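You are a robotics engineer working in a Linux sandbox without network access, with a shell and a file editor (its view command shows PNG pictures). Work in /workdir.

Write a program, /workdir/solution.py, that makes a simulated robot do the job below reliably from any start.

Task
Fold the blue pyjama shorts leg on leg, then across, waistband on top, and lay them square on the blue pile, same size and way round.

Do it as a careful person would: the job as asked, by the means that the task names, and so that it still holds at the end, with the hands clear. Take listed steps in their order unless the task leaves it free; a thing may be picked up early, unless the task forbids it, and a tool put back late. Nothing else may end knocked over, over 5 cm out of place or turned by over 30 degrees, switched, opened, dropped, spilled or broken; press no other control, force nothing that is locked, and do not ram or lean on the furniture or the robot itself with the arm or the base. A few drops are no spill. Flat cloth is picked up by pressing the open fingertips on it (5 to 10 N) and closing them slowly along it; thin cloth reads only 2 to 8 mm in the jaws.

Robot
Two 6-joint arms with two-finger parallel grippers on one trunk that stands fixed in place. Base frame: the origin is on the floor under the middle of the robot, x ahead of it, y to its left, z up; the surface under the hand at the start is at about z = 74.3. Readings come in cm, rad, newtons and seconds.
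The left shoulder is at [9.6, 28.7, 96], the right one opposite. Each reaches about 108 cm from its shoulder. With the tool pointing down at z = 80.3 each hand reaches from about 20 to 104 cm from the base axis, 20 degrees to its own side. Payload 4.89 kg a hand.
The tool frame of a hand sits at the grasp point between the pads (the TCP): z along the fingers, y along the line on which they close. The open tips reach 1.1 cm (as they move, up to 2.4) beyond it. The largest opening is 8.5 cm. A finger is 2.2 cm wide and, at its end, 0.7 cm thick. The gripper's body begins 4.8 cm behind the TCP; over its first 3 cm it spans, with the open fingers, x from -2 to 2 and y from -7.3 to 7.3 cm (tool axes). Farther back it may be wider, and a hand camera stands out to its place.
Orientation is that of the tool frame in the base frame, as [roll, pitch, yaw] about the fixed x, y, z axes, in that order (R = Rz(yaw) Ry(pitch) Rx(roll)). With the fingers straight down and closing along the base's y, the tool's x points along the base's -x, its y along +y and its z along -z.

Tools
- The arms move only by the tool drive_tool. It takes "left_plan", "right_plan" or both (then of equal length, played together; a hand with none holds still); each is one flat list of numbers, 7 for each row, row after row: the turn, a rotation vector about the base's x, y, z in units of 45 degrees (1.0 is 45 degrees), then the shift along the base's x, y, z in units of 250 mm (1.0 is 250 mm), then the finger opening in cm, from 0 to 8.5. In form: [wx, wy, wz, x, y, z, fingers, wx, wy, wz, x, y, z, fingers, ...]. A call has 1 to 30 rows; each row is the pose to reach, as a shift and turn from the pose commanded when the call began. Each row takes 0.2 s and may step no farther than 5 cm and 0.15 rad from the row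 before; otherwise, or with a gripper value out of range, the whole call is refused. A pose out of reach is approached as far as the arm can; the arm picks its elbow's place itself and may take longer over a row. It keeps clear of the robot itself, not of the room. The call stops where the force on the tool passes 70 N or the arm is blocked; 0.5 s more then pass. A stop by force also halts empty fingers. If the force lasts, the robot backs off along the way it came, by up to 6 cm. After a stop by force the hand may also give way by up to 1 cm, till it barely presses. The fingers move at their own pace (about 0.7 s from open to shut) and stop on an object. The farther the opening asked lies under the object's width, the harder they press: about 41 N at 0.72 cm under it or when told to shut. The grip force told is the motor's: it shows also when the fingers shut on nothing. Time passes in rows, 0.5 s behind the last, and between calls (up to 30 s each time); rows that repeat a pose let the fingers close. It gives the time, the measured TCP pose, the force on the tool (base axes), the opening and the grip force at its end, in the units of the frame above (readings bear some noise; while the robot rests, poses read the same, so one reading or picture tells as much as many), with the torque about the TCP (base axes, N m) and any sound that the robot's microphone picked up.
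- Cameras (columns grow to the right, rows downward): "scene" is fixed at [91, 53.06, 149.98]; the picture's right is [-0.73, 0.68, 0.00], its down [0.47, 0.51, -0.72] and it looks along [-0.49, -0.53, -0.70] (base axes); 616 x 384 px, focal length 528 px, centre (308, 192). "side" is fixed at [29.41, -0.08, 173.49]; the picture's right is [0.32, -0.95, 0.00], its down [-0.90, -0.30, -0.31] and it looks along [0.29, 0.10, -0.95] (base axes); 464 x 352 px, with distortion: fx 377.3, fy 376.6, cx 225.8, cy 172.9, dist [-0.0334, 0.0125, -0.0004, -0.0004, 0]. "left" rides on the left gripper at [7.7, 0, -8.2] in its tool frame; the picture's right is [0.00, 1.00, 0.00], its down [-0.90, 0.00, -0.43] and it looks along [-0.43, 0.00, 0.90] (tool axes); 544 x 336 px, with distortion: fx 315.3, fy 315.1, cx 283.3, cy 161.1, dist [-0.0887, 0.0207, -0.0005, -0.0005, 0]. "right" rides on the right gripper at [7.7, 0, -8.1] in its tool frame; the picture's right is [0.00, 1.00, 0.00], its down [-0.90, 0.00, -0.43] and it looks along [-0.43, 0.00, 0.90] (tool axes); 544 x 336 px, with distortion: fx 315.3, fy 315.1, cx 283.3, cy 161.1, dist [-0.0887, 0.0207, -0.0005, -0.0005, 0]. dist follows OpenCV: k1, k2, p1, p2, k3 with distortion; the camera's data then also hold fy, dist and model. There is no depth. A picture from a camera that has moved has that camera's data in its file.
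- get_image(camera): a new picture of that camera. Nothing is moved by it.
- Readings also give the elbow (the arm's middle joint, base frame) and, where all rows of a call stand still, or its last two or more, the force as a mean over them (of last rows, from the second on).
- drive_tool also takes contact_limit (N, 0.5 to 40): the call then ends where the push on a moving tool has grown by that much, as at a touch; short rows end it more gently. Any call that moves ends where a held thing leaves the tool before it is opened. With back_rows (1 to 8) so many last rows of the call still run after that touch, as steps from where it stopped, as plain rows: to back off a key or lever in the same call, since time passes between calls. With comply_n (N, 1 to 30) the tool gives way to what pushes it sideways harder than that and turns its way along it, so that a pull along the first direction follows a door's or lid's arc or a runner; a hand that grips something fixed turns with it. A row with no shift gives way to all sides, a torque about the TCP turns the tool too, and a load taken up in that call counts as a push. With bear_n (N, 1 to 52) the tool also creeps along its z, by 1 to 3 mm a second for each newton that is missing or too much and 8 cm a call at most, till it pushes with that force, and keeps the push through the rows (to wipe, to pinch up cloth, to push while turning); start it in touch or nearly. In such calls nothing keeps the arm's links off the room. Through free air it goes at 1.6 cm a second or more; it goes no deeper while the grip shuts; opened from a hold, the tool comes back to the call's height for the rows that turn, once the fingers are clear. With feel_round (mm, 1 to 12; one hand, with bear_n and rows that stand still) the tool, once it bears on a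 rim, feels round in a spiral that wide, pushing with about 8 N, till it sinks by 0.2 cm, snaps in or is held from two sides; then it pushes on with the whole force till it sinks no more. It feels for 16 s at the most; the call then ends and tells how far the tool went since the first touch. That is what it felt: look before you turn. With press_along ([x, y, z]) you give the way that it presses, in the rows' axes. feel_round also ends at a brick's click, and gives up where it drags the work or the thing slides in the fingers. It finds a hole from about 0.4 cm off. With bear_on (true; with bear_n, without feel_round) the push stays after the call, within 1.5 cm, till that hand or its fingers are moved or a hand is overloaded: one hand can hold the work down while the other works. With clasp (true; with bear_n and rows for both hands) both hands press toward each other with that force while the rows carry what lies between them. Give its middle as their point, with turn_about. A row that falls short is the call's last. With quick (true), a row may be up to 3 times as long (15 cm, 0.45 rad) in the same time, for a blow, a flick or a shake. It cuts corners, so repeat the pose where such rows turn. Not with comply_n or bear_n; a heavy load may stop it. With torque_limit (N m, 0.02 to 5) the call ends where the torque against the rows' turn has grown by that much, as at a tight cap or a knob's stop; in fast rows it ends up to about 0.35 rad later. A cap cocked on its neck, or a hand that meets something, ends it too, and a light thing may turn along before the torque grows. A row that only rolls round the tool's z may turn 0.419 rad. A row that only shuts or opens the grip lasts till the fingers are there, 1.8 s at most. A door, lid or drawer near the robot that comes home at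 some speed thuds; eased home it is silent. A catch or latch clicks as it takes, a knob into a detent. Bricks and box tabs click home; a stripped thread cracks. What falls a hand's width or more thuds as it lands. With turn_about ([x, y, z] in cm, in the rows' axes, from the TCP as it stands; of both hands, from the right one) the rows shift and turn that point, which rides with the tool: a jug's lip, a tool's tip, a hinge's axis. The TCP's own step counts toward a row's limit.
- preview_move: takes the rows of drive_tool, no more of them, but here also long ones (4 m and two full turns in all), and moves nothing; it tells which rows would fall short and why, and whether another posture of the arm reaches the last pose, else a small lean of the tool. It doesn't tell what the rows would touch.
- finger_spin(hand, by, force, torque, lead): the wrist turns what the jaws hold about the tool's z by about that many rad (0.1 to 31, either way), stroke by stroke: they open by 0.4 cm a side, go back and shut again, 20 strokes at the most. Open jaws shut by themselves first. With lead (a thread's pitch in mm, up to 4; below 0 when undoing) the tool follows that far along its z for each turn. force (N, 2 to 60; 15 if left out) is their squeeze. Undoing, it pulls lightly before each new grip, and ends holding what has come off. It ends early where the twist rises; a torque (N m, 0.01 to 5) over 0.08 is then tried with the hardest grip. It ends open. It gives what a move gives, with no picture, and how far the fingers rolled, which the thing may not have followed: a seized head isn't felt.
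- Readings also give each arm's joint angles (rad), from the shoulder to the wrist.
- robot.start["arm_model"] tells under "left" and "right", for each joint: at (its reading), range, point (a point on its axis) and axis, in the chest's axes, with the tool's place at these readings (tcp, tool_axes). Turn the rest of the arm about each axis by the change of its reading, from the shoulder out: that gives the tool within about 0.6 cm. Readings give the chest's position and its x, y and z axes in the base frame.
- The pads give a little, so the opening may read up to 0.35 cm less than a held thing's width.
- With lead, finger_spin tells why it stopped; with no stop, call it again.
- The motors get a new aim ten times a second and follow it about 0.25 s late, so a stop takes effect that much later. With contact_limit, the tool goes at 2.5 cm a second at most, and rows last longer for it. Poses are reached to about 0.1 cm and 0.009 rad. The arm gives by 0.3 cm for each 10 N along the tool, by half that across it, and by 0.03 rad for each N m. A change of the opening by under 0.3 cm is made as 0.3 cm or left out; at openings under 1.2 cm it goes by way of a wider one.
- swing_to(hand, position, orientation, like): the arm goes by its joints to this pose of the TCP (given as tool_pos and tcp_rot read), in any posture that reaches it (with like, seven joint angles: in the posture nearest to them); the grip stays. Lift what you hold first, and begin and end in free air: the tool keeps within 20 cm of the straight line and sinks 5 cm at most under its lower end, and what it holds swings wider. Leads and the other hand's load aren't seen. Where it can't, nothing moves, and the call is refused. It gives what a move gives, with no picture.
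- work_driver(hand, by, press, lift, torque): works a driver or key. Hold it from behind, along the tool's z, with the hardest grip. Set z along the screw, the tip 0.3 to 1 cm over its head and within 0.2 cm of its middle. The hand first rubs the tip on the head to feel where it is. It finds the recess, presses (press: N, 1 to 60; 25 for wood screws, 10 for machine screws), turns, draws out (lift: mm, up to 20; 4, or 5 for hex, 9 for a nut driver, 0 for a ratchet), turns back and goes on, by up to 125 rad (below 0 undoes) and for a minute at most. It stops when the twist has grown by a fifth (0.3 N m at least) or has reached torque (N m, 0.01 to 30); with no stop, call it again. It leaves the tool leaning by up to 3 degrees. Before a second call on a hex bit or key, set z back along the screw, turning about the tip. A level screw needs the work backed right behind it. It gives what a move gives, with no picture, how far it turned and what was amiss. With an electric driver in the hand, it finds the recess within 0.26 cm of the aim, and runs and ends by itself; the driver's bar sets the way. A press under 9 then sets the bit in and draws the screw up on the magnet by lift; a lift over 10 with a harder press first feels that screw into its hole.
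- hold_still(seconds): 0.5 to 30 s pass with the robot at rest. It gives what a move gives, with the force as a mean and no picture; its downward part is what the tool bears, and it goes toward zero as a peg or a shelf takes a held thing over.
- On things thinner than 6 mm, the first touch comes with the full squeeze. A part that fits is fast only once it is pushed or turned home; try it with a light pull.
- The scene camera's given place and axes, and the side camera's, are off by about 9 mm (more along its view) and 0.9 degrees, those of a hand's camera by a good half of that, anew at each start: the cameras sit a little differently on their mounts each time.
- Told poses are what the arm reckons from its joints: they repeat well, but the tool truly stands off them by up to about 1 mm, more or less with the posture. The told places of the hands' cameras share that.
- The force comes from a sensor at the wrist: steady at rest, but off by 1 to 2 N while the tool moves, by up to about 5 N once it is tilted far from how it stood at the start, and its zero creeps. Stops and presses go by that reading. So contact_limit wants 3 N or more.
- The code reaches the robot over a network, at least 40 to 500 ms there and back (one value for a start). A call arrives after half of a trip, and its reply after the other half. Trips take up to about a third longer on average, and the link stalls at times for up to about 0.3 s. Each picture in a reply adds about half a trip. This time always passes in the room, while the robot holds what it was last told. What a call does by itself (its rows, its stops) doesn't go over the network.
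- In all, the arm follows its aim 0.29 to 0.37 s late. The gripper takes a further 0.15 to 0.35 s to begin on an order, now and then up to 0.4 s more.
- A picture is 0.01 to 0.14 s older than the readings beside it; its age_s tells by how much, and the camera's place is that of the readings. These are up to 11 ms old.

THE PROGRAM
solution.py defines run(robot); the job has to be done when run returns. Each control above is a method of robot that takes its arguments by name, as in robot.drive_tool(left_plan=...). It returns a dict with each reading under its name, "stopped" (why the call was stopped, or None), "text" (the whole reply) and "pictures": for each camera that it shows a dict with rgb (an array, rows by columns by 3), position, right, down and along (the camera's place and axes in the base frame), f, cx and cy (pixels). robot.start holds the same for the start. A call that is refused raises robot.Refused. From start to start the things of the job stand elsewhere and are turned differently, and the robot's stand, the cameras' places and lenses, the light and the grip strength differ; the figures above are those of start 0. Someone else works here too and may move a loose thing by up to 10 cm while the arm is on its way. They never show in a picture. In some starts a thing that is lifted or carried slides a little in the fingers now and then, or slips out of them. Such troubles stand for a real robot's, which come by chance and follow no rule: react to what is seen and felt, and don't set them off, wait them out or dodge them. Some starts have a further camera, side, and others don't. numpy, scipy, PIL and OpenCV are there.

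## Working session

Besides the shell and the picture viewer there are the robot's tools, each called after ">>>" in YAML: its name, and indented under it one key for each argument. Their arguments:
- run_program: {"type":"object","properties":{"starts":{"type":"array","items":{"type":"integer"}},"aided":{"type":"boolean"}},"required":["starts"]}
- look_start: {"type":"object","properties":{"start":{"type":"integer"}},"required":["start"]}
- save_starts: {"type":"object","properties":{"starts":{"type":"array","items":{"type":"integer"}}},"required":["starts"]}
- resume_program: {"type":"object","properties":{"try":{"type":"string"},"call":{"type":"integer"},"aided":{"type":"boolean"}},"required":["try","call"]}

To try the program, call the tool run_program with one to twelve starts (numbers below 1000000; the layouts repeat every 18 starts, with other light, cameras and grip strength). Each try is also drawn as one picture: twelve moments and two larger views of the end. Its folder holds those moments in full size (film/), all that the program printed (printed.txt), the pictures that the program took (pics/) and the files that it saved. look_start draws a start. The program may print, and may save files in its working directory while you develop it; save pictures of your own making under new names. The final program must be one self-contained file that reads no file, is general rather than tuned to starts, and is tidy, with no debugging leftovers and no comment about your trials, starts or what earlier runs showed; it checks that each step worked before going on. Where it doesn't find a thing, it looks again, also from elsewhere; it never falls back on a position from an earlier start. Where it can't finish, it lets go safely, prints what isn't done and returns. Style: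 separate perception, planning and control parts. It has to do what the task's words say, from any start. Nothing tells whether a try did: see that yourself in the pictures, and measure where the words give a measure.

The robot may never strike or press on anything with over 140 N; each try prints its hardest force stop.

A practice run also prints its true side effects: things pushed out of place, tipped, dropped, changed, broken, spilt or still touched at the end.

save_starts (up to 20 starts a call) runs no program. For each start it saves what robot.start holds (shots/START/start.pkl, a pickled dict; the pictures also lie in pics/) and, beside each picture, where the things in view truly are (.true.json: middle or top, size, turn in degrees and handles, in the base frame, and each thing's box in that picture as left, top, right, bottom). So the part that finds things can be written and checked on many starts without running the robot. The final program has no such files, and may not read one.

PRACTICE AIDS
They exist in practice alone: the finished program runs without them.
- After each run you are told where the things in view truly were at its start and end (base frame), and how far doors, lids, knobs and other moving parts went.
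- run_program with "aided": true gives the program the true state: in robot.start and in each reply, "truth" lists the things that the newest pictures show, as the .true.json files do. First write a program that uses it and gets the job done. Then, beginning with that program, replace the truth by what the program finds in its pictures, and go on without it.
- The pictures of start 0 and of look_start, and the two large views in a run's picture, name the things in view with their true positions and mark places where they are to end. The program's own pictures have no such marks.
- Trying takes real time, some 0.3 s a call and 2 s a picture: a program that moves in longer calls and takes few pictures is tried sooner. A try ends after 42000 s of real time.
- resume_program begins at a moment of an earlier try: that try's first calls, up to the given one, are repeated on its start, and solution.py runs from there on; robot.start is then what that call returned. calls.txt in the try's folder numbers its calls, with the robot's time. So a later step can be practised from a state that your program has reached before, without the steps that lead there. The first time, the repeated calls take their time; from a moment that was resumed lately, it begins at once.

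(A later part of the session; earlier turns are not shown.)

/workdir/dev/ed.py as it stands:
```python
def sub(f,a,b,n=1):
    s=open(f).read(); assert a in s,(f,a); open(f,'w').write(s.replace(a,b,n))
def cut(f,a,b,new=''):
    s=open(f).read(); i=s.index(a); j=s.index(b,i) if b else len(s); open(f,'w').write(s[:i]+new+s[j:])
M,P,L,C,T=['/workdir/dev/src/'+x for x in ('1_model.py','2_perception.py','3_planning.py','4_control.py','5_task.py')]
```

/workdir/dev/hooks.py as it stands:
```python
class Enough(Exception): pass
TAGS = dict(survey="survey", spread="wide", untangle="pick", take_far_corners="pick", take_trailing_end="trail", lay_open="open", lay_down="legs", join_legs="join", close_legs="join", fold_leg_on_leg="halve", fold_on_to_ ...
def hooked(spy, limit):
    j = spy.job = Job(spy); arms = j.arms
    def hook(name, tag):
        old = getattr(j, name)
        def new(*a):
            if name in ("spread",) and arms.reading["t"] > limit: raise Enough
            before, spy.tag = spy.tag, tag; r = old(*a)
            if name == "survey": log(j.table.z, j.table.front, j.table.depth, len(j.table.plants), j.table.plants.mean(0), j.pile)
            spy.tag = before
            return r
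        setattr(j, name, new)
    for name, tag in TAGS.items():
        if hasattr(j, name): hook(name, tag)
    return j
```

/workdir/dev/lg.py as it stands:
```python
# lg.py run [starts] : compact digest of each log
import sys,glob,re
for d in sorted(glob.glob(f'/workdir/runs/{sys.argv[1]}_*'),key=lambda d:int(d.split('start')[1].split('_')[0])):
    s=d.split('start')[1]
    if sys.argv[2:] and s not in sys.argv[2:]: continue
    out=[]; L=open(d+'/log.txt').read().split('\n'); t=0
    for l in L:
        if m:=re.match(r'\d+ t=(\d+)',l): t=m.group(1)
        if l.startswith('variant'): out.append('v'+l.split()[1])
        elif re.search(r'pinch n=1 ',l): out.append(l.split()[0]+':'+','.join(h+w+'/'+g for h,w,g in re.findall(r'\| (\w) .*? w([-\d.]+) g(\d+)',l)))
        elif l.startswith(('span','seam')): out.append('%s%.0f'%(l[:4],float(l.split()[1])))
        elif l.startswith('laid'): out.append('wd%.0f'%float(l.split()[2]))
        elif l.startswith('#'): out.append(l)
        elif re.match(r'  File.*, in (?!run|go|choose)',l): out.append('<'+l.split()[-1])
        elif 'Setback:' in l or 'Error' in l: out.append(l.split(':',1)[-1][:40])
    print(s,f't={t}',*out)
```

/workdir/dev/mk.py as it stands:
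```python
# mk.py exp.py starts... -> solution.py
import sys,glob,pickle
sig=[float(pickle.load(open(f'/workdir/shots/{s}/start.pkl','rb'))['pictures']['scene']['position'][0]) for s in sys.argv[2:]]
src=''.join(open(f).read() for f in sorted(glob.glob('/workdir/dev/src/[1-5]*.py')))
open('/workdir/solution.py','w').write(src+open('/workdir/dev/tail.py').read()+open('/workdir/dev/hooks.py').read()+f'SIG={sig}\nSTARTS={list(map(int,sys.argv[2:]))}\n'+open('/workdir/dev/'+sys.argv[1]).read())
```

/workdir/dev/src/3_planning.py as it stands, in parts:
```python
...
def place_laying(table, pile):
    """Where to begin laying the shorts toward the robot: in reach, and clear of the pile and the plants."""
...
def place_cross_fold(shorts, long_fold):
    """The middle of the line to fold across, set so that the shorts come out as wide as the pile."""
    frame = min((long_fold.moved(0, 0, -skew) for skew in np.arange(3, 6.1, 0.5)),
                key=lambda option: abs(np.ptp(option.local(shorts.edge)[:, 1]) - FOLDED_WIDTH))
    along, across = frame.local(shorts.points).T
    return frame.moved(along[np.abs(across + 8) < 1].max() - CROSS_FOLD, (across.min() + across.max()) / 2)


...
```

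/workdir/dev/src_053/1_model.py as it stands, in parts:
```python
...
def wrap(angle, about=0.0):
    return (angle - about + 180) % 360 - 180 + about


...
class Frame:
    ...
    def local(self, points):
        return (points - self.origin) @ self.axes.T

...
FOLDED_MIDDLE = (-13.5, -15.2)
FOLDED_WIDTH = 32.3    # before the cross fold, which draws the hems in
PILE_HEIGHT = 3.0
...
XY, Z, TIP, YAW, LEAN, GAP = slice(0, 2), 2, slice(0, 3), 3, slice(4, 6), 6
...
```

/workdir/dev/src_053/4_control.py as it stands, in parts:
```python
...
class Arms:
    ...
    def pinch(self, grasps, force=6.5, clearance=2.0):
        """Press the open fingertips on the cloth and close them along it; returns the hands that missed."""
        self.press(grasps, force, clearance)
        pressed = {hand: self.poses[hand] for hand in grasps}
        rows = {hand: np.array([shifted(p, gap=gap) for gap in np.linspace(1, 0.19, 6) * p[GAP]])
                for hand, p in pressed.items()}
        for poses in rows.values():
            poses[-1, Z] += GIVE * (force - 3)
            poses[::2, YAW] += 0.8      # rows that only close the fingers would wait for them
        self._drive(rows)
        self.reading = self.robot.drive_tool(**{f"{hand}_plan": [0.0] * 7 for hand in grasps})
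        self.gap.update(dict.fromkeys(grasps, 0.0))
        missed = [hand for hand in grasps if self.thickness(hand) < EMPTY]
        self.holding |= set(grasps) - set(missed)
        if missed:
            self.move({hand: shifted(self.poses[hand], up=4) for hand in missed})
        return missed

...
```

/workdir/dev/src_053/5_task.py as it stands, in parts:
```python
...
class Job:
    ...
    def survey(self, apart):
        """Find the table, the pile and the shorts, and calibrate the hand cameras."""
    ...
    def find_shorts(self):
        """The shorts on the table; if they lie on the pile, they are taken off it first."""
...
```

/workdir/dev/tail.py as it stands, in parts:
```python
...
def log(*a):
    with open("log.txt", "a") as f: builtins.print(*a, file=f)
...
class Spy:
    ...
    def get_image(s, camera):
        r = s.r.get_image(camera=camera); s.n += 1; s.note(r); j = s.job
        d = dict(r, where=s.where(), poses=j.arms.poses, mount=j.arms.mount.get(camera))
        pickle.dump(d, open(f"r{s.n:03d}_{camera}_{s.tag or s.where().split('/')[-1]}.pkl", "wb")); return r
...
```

>>> resume_program:
  try: "045_start2051"
  call: 101

```text
start 2051: the program ran to its end; ended at 368 s after 72 calls; force stops 0; side effects: pyjama shorts is still touched; picture: runs/054_start2051/film.png
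truly, at the start (base frame, cm): blue pyjama shorts middle [74.1, 1.3, 76.8], its own corners (two of the hem, then the upper outer ends) [[78.1, 8.3, 74.3], [75.7, -9.2, 74.3], [73.8, 2.4, 76.2], [76.9, 2.8, 76.9]], the middle of its top edge [79.3, 7.6, 76.6], 21% lying open; folded pyjama shorts middle [80.2, -40.3, 76.6], turned -98.0 degrees
truly, at the end (base frame, cm): blue pyjama shorts middle [78.7, 10.5, 75.0], its own corners (two of the hem, then the upper outer ends) [[59.5, 38.5, 74.5], [52.0, -17.1, 75.6], [99.0, -8.0, 75.2], [102.3, 24.7, 75.7]], the middle of its top edge [101.1, 8.3, 74.5], 78% lying open; snake plant middle [116.8, 51.5, 99.1], turned -83.0 degrees; folded pyjama shorts middle [78.2, -39.8, 74.9], turned -101.0 degrees; folded pyjama shorts middle [80.2, -40.3, 76.6], turned -98.0 degrees
```

```bash
cd /workdir/dev; grep '^#' ../runs/054_start2051/log.txt | sort -s -k2,2
```

```text
# 1.0 0.85/5>0.47/39 1.0/5>0.65/31
# 1.0 0.88/6>0.88/6 0.95/6>0.75/42
# 1.0 0.93/5>0.53/38 0.95/8>0.75/44
# 1.0 0.88/5>0.88/6 1.0/6>0.75/41
# 1.0 1.0/5>0.65/32 0.95/6>0.75/43
# 1.0 1.2/3>0.6/29 0.95/6>0.72/43
# 1.1 0.93/2>0.25/53 1.07/4>0.45/14
# 1.1 1.0/3>0.47/53 1.05/3>0.8/36
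# 1.1 1.05/3>0.53/53 1.05/2>0.72/45
# 1.1 1.0/3>0.6/30 1.0/4>0.75/38
# 1.1 1.05/4>0.65/31 1.0/4>0.75/39
# 1.1 1.05/4>0.65/30 1.07/2>0.8/34
# 1.25 1.12/1>0.45/53 1.12/2>0.75/39
# 1.25 1.12/1>0.6/27 1.12/1>0.75/38
# 1.25 1.15/2>0.53/53 1.07/2>0.72/44
# 1.25 1.12/2>0.65/29 1.12/2>0.75/37
# 1.25 1.07/3>0.6/32 1.12/1>0.75/42
# 1.25 1.12/2>0.65/32 1.07/2>0.72/29
```

```bash
cd /workdir/dev; python - <<'E'
from ed import *
sub(C,"np.linspace(1, 0.19, 6) * p[GAP]","np.linspace(p[GAP], 0.75 + p[GAP] / 10, 6)")
sub(M,"FOLDED_WIDTH = 32.3","FOLDED_WIDTH = 32.6")
sub(L,"np.arange(3, 6.1, 0.5)","np.arange(3, 7, 0.5)")
E
cat > e26.py <<'E'
def go(spy):
    j = hooked(spy, 480); spy.get_image = spy.r.get_image
    j.survey(54)
    T = j.arms.look and spy.r.get_image(camera="right")["truth"]; t = max((t for t in T if t["name"].startswith("folded")), key=lambda t: t["centre"][2])
    s = j.find_shorts(); place_laying(j.table, j.pile)
    log("#", j.pile.local(np.array(t["centre"][:2])), round(wrap(t["yaw"] + 90 - j.pile.heading), 1), round(t["centre"][2] - j.table.z, 1), round(s.area), round(j.table.depth), len(j.table.plants), *(np.abs(m).max().round(1) for m in j.arms.mount.values()))
E
python mk.py e26.py
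```

```text
(no output)
```

>>> run_program:
  starts: [2041,3001,3002,3003,3004,3005,3006,3007,3008,3009,3010,3011]
  aided: true

```text
start 2041: the program ran to its end; ended at 43 s after 37 calls; force stops 0; side effects: none; picture: runs/055_start2041/film.png
truly, at the start (base frame, cm): blue pyjama shorts middle [48.3, 8.0, 77.1], its own corners (two of the hem, then the upper outer ends) [[50.1, 15.9, 74.6], [53.0, -1.5, 74.6], [47.6, 9.1, 76.6], [50.5, 10.4, 77.3]], the middle of its top edge [51.4, 15.6, 76.9], 21% lying open; folded pyjama shorts middle [45.2, -29.6, 76.9], turned -98.0 degrees; folded pyjama shorts middle [43.2, -29.2, 75.2], turned -101.0 degrees
truly, at the end (base frame, cm): blue pyjama shorts middle [48.3, 8.0, 77.1], its own corners (two of the hem, then the upper outer ends) [[50.1, 15.9, 74.6], [53.0, -1.5, 74.6], [47.6, 9.1, 76.6], [50.5, 10.4, 77.3]], the middle of its top edge [51.4, 15.6, 76.9], 21% lying open; folded pyjama shorts middle [45.2, -29.6, 76.9], turned -98.0 degrees; folded pyjama shorts middle [43.2, -29.2, 75.2], turned -101.0 degrees

start 3001: the program ran to its end; ended at 56 s after 37 calls; force stops 0; side effects: none; picture: runs/055_start3001/film.png
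truly, at the start (base frame, cm): blue pyjama shorts middle [43.0, 5.4, 75.8], its own corners (two of the hem, then the upper outer ends) [[45.9, 13.0, 73.3], [46.4, -4.6, 73.3], [42.6, 6.5, 75.3], [45.6, 7.4, 76.0]], the middle of its top edge [47.2, 12.5, 75.6], 21% lying open; folded pyjama shorts middle [49.0, -33.8, 75.6], turned -83.0 degrees; folded pyjama shorts middle [47.2, -33.7, 73.9], turned -86.0 degrees; snake plant middle [84.7, 60.5, 98.2], turned -79.0 degrees
truly, at the end (base frame, cm): blue pyjama shorts middle [43.0, 5.4, 75.8], its own corners (two of the hem, then the upper outer ends) [[45.9, 13.0, 73.3], [46.4, -4.6, 73.3], [42.6, 6.5, 75.3], [45.6, 7.4, 76.0]], the middle of its top edge [47.2, 12.5, 75.6], 21% lying open; folded pyjama shorts middle [49.0, -33.8, 75.6], turned -83.0 degrees; folded pyjama shorts middle [47.2, -33.7, 73.9], turned -86.0 degrees

start 3002: the program ran to its end; ended at 44 s after 37 calls; force stops 0; side effects: none; picture: runs/055_start3002/film.png
truly, at the start (base frame, cm): blue pyjama shorts middle [53.2, 1.9, 76.6], its own corners (two of the hem, then the upper outer ends) [[55.8, 9.6, 74.1], [57.0, -8.0, 74.2], [52.7, 3.0, 76.1], [55.7, 4.0, 76.8]], the middle of its top edge [57.1, 9.2, 76.5], 21% lying open; folded pyjama shorts middle [63.7, -37.6, 76.4], turned -60.0 degrees; folded pyjama shorts middle [61.0, -37.2, 74.8], turned -63.0 degrees
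truly, at the end (base frame, cm): blue pyjama shorts middle [53.2, 1.9, 76.6], its own corners (two of the hem, then the upper outer ends) [[55.8, 9.6, 74.1], [57.0, -8.0, 74.2], [52.7, 3.0, 76.1], [55.7, 4.0, 76.8]], the middle of its top edge [57.1, 9.2, 76.5], 21% lying open; folded pyjama shorts middle [63.7, -37.6, 76.4], turned -60.0 degrees; folded pyjama shorts middle [61.0, -37.2, 74.8], turned -63.0 degrees

start 3003: the program ran to its end; ended at 43 s after 37 calls; force stops 0; side effects: none; picture: runs/055_start3003/film.png
truly, at the start (base frame, cm): blue pyjama shorts middle [56.0, 6.6, 76.9], its own corners (two of the hem, then the upper outer ends) [[60.3, 13.4, 74.5], [57.4, -3.9, 74.5], [55.8, 7.7, 76.4], [58.9, 8.1, 77.1]], the middle of its top edge [61.5, 12.7, 76.8], 21% lying open; folded pyjama shorts middle [64.6, -38.2, 76.7], turned -74.0 degrees; folded pyjama shorts middle [62.6, -37.9, 75.1], turned -76.0 degrees
truly, at the end (base frame, cm): blue pyjama shorts middle [56.0, 6.6, 76.9], its own corners (two of the hem, then the upper outer ends) [[60.3, 13.4, 74.5], [57.4, -3.9, 74.5], [55.8, 7.7, 76.4], [58.9, 8.1, 77.1]], the middle of its top edge [61.5, 12.7, 76.8], 21% lying open; folded pyjama shorts middle [64.6, -38.2, 76.7], turned -74.0 degrees; folded pyjama shorts middle [62.6, -37.9, 75.1], turned -76.0 degrees

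start 3004: the program ran to its end; ended at 46 s after 37 calls; force stops 0; side effects: none; picture: runs/055_start3004/film.png
truly, at the start (base frame, cm): blue pyjama shorts middle [60.5, 29.6, 76.2], its own corners (two of the hem, then the upper outer ends) [[63.9, 36.9, 73.7], [63.2, 19.3, 73.7], [60.1, 30.7, 75.7], [63.2, 31.4, 76.4]], the middle of its top edge [65.2, 36.3, 76.0], 21% lying open; folded pyjama shorts middle [70.8, -6.0, 76.0], turned -104.0 degrees; folded pyjama shorts middle [69.5, -4.8, 74.3], turned -106.0 degrees
truly, at the end (base frame, cm): blue pyjama shorts middle [60.5, 29.6, 76.2], its own corners (two of the hem, then the upper outer ends) [[63.9, 36.9, 73.7], [63.2, 19.3, 73.7], [60.1, 30.7, 75.7], [63.2, 31.4, 76.4]], the middle of its top edge [65.2, 36.3, 76.0], 21% lying open; folded pyjama shorts middle [70.8, -6.0, 76.0], turned -104.0 degrees; folded pyjama shorts middle [69.5, -4.8, 74.3], turned -106.0 degrees

start 3005: the program ran to its end; ended at 48 s after 37 calls; force stops 0; side effects: none; picture: runs/055_start3005/film.png
truly, at the start (base frame, cm): blue pyjama shorts middle [74.1, 1.3, 76.8], its own corners (two of the hem, then the upper outer ends) [[78.1, 8.3, 74.3], [75.7, -9.2, 74.3], [73.8, 2.4, 76.2], [76.9, 2.9, 76.9]], the middle of its top edge [79.3, 7.6, 76.6], 21% lying open; folded pyjama shorts middle [80.2, -40.3, 76.6], turned -98.0 degrees; folded pyjama shorts middle [78.2, -39.8, 74.9], turned -101.0 degrees
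truly, at the end (base frame, cm): blue pyjama shorts middle [74.1, 1.3, 76.8], its own corners (two of the hem, then the upper outer ends) [[78.1, 8.3, 74.3], [75.7, -9.2, 74.3], [73.8, 2.4, 76.2], [76.9, 2.9, 76.9]], the middle of its top edge [79.3, 7.6, 76.6], 21% lying open; folded pyjama shorts middle [80.2, -40.3, 76.6], turned -98.0 degrees; folded pyjama shorts middle [78.2, -39.8, 74.9], turned -101.0 degrees

start 3006: the program ran to its end; ended at 45 s after 37 calls; force stops 0; side effects: none; picture: runs/055_start3006/film.png
truly, at the start (base frame, cm): blue pyjama shorts middle [48.9, 14.0, 76.9], its own corners (two of the hem, then the upper outer ends) [[50.7, 21.9, 74.4], [53.6, 4.5, 74.4], [48.3, 15.0, 76.4], [51.1, 16.3, 77.1]], the middle of its top edge [52.1, 21.6, 76.7], 21% lying open; folded pyjama shorts middle [54.9, -26.2, 76.7], turned -105.0 degrees; folded pyjama shorts middle [53.5, -25.0, 75.1], turned -107.0 degrees
truly, at the end (base frame, cm): blue pyjama shorts middle [48.9, 14.0, 76.9], its own corners (two of the hem, then the upper outer ends) [[50.7, 21.9, 74.4], [53.6, 4.5, 74.4], [48.3, 15.0, 76.4], [51.1, 16.3, 77.1]], the middle of its top edge [52.1, 21.6, 76.7], 21% lying open; folded pyjama shorts middle [54.9, -26.2, 76.7], turned -105.0 degrees; folded pyjama shorts middle [53.5, -25.0, 75.1], turned -107.0 degrees

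start 3007: the program ran to its end; ended at 47 s after 37 calls; force stops 0; side effects: none; picture: runs/055_start3007/film.png
truly, at the start (base frame, cm): blue pyjama shorts middle [50.6, 8.8, 77.1], its own corners (two of the hem, then the upper outer ends) [[52.7, 16.6, 74.6], [55.0, -0.9, 74.6], [50.0, 9.8, 76.6], [52.9, 11.0, 77.3]], the middle of its top edge [54.0, 16.2, 76.9], 21% lying open; folded pyjama shorts middle [59.5, -31.2, 76.9], turned -112.0 degrees; folded pyjama shorts middle [58.8, -29.5, 75.2], turned -115.0 degrees
truly, at the end (base frame, cm): blue pyjama shorts middle [50.6, 8.8, 77.1], its own corners (two of the hem, then the upper outer ends) [[52.7, 16.6, 74.6], [55.0, -0.9, 74.6], [50.0, 9.8, 76.6], [52.9, 11.0, 77.3]], the middle of its top edge [54.0, 16.2, 76.9], 21% lying open; folded pyjama shorts middle [59.5, -31.2, 76.9], turned -112.0 degrees; folded pyjama shorts middle [58.8, -29.5, 75.2], turned -115.0 degrees

start 3008: the program ran to its end; ended at 45 s after 38 calls; force stops 0; side effects: none; picture: runs/055_start3008/film.png
truly, at the start (base frame, cm): blue pyjama shorts middle [44.9, -0.8, 75.9], its own corners (two of the hem, then the upper outer ends) [[47.2, 7.0, 73.5], [49.1, -10.6, 73.5], [44.4, 0.2, 75.4], [47.3, 1.4, 76.1]], the middle of its top edge [48.5, 6.6, 75.8], 21% lying open; folded pyjama shorts middle [58.6, -39.9, 75.7], turned -78.0 degrees; folded pyjama shorts middle [57.0, -39.7, 74.1], turned -80.0 degrees; snake plant middle [83.5, 53.6, 98.3], turned -77.0 degrees
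truly, at the end (base frame, cm): blue pyjama shorts middle [44.9, -0.8, 75.9], its own corners (two of the hem, then the upper outer ends) [[47.2, 7.0, 73.5], [49.1, -10.6, 73.5], [44.4, 0.2, 75.4], [47.3, 1.4, 76.1]], the middle of its top edge [48.5, 6.6, 75.8], 21% lying open; folded pyjama shorts middle [58.6, -39.9, 75.7], turned -78.0 degrees; folded pyjama shorts middle [57.0, -39.7, 74.1], turned -80.0 degrees

start 3009: the program ran to its end; ended at 49 s after 38 calls; force stops 0; side effects: none; picture: runs/055_start3009/film.png
truly, at the start (base frame, cm): blue pyjama shorts middle [63.8, 2.7, 76.5], its own corners (two of the hem, then the upper outer ends) [[66.2, 10.4, 74.0], [67.8, -7.2, 74.0], [63.3, 3.7, 76.0], [66.2, 4.8, 76.7]], the middle of its top edge [67.6, 10.0, 76.3], 21% lying open; folded pyjama shorts middle [67.3, -39.3, 76.3], turned -88.0 degrees; folded pyjama shorts middle [65.3, -39.2, 74.6], turned -91.0 degrees
truly, at the end (base frame, cm): blue pyjama shorts middle [63.8, 2.7, 76.5], its own corners (two of the hem, then the upper outer ends) [[66.2, 10.4, 74.0], [67.8, -7.2, 74.0], [63.3, 3.7, 76.0], [66.2, 4.8, 76.7]], the middle of its top edge [67.6, 10.0, 76.3], 21% lying open; folded pyjama shorts middle [67.3, -39.3, 76.3], turned -88.0 degrees; folded pyjama shorts middle [65.3, -39.2, 74.6], turned -91.0 degrees

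start 3010: the program ran to its end; ended at 50 s after 38 calls; force stops 0; side effects: none; picture: runs/055_start3010/film.png
truly, at the start (base frame, cm): blue pyjama shorts middle [72.8, 13.1, 76.6], its own corners (two of the hem, then the upper outer ends) [[75.2, 20.8, 74.1], [76.9, 3.3, 74.1], [72.3, 14.1, 76.1], [75.2, 15.3, 76.8]], the middle of its top edge [76.5, 20.5, 76.4], 21% lying open; folded pyjama shorts middle [81.9, -30.1, 76.4], turned -74.0 degrees; folded pyjama shorts middle [79.8, -29.6, 74.8], turned -77.0 degrees
truly, at the end (base frame, cm): blue pyjama shorts middle [72.8, 13.1, 76.6], its own corners (two of the hem, then the upper outer ends) [[75.2, 20.8, 74.1], [76.9, 3.3, 74.1], [72.3, 14.1, 76.1], [75.2, 15.3, 76.8]], the middle of its top edge [76.5, 20.5, 76.4], 21% lying open; folded pyjama shorts middle [81.9, -30.1, 76.4], turned -74.0 degrees; folded pyjama shorts middle [79.8, -29.6, 74.8], turned -77.0 degrees

start 3011: the program ran to its end; ended at 45 s after 37 calls; force stops 0; side effects: none; picture: runs/055_start3011/film.png
truly, at the start (base frame, cm): blue pyjama shorts middle [60.3, 9.8, 76.0], its own corners (two of the hem, then the upper outer ends) [[63.8, 17.1, 73.5], [62.8, -0.5, 73.5], [60.0, 10.9, 75.5], [63.0, 11.6, 76.2]], the middle of its top edge [65.1, 16.5, 75.8], 21% lying open; folded pyjama shorts middle [67.3, -33.5, 75.8], turned -79.0 degrees; folded pyjama shorts middle [65.3, -33.0, 74.1], turned -82.0 degrees
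truly, at the end (base frame, cm): blue pyjama shorts middle [60.3, 9.8, 76.0], its own corners (two of the hem, then the upper outer ends) [[63.8, 17.1, 73.5], [62.8, -0.5, 73.5], [60.0, 10.9, 75.5], [63.0, 11.6, 76.2]], the middle of its top edge [65.1, 16.5, 75.8], 21% lying open; folded pyjama shorts middle [67.3, -33.5, 75.8], turned -79.0 degrees; folded pyjama shorts middle [65.3, -33.0, 74.1], turned -82.0 degrees
```

```bash
cd /workdir/dev; python lg.py 055
```

```text
2041 t=43 # [-13.39 -15.33] 0.4 2.2 524 72 281 0.7 1.1
3001 t=56 # [-13.4  -15.55] 0.7 2.1 515 72 262 0.8 0.7
3002 t=44 # [-13.44 -15.46] 0.1 2.1 515 72 248 0.7 1.0
3003 t=43 # [-13.36 -15.55] -0.0 2.3 523 72 254 0.7 0.6
3004 t=46 # [-13.44 -15.42] -0.3 2.3 521 71 386 0.1 1.2
3005 t=48 # [-13.49 -15.5 ] 0.8 2.3 507 72 240 1.3 0.5
3006 t=45 # [-13.47 -15.4 ] -0.4 2.2 518 72 289 0.8 0.8
3007 t=47 # [-13.44 -15.57] 0.0 2.2 518 72 258 0.6 0.7
3008 t=45 # [-13.46 -15.46] -0.2 2.2 515 70 240 0.8 0.4
3009 t=49 # [-13.47 -15.58] 0.6 2.2 519 71 236 1.0 0.6
3010 t=50 # [-13.48 -15.53] 0.7 2.3 515 73 292 0.7 0.7
3011 t=45 # [-13.47 -15.47] 0.7 2.2 516 72 281 1.0 1.1
```

```bash
cd /workdir; ls dev/src; wc -l dev/src/*
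```

```text
1_model.py
2_perception.py
3_planning.py
4_control.py
5_task.py
6_run.py
  172 dev/src/1_model.py
  361 dev/src/2_perception.py
  384 dev/src/3_planning.py
  144 dev/src/4_control.py
  376 dev/src/5_task.py
   11 dev/src/6_run.py
 1448 total
```

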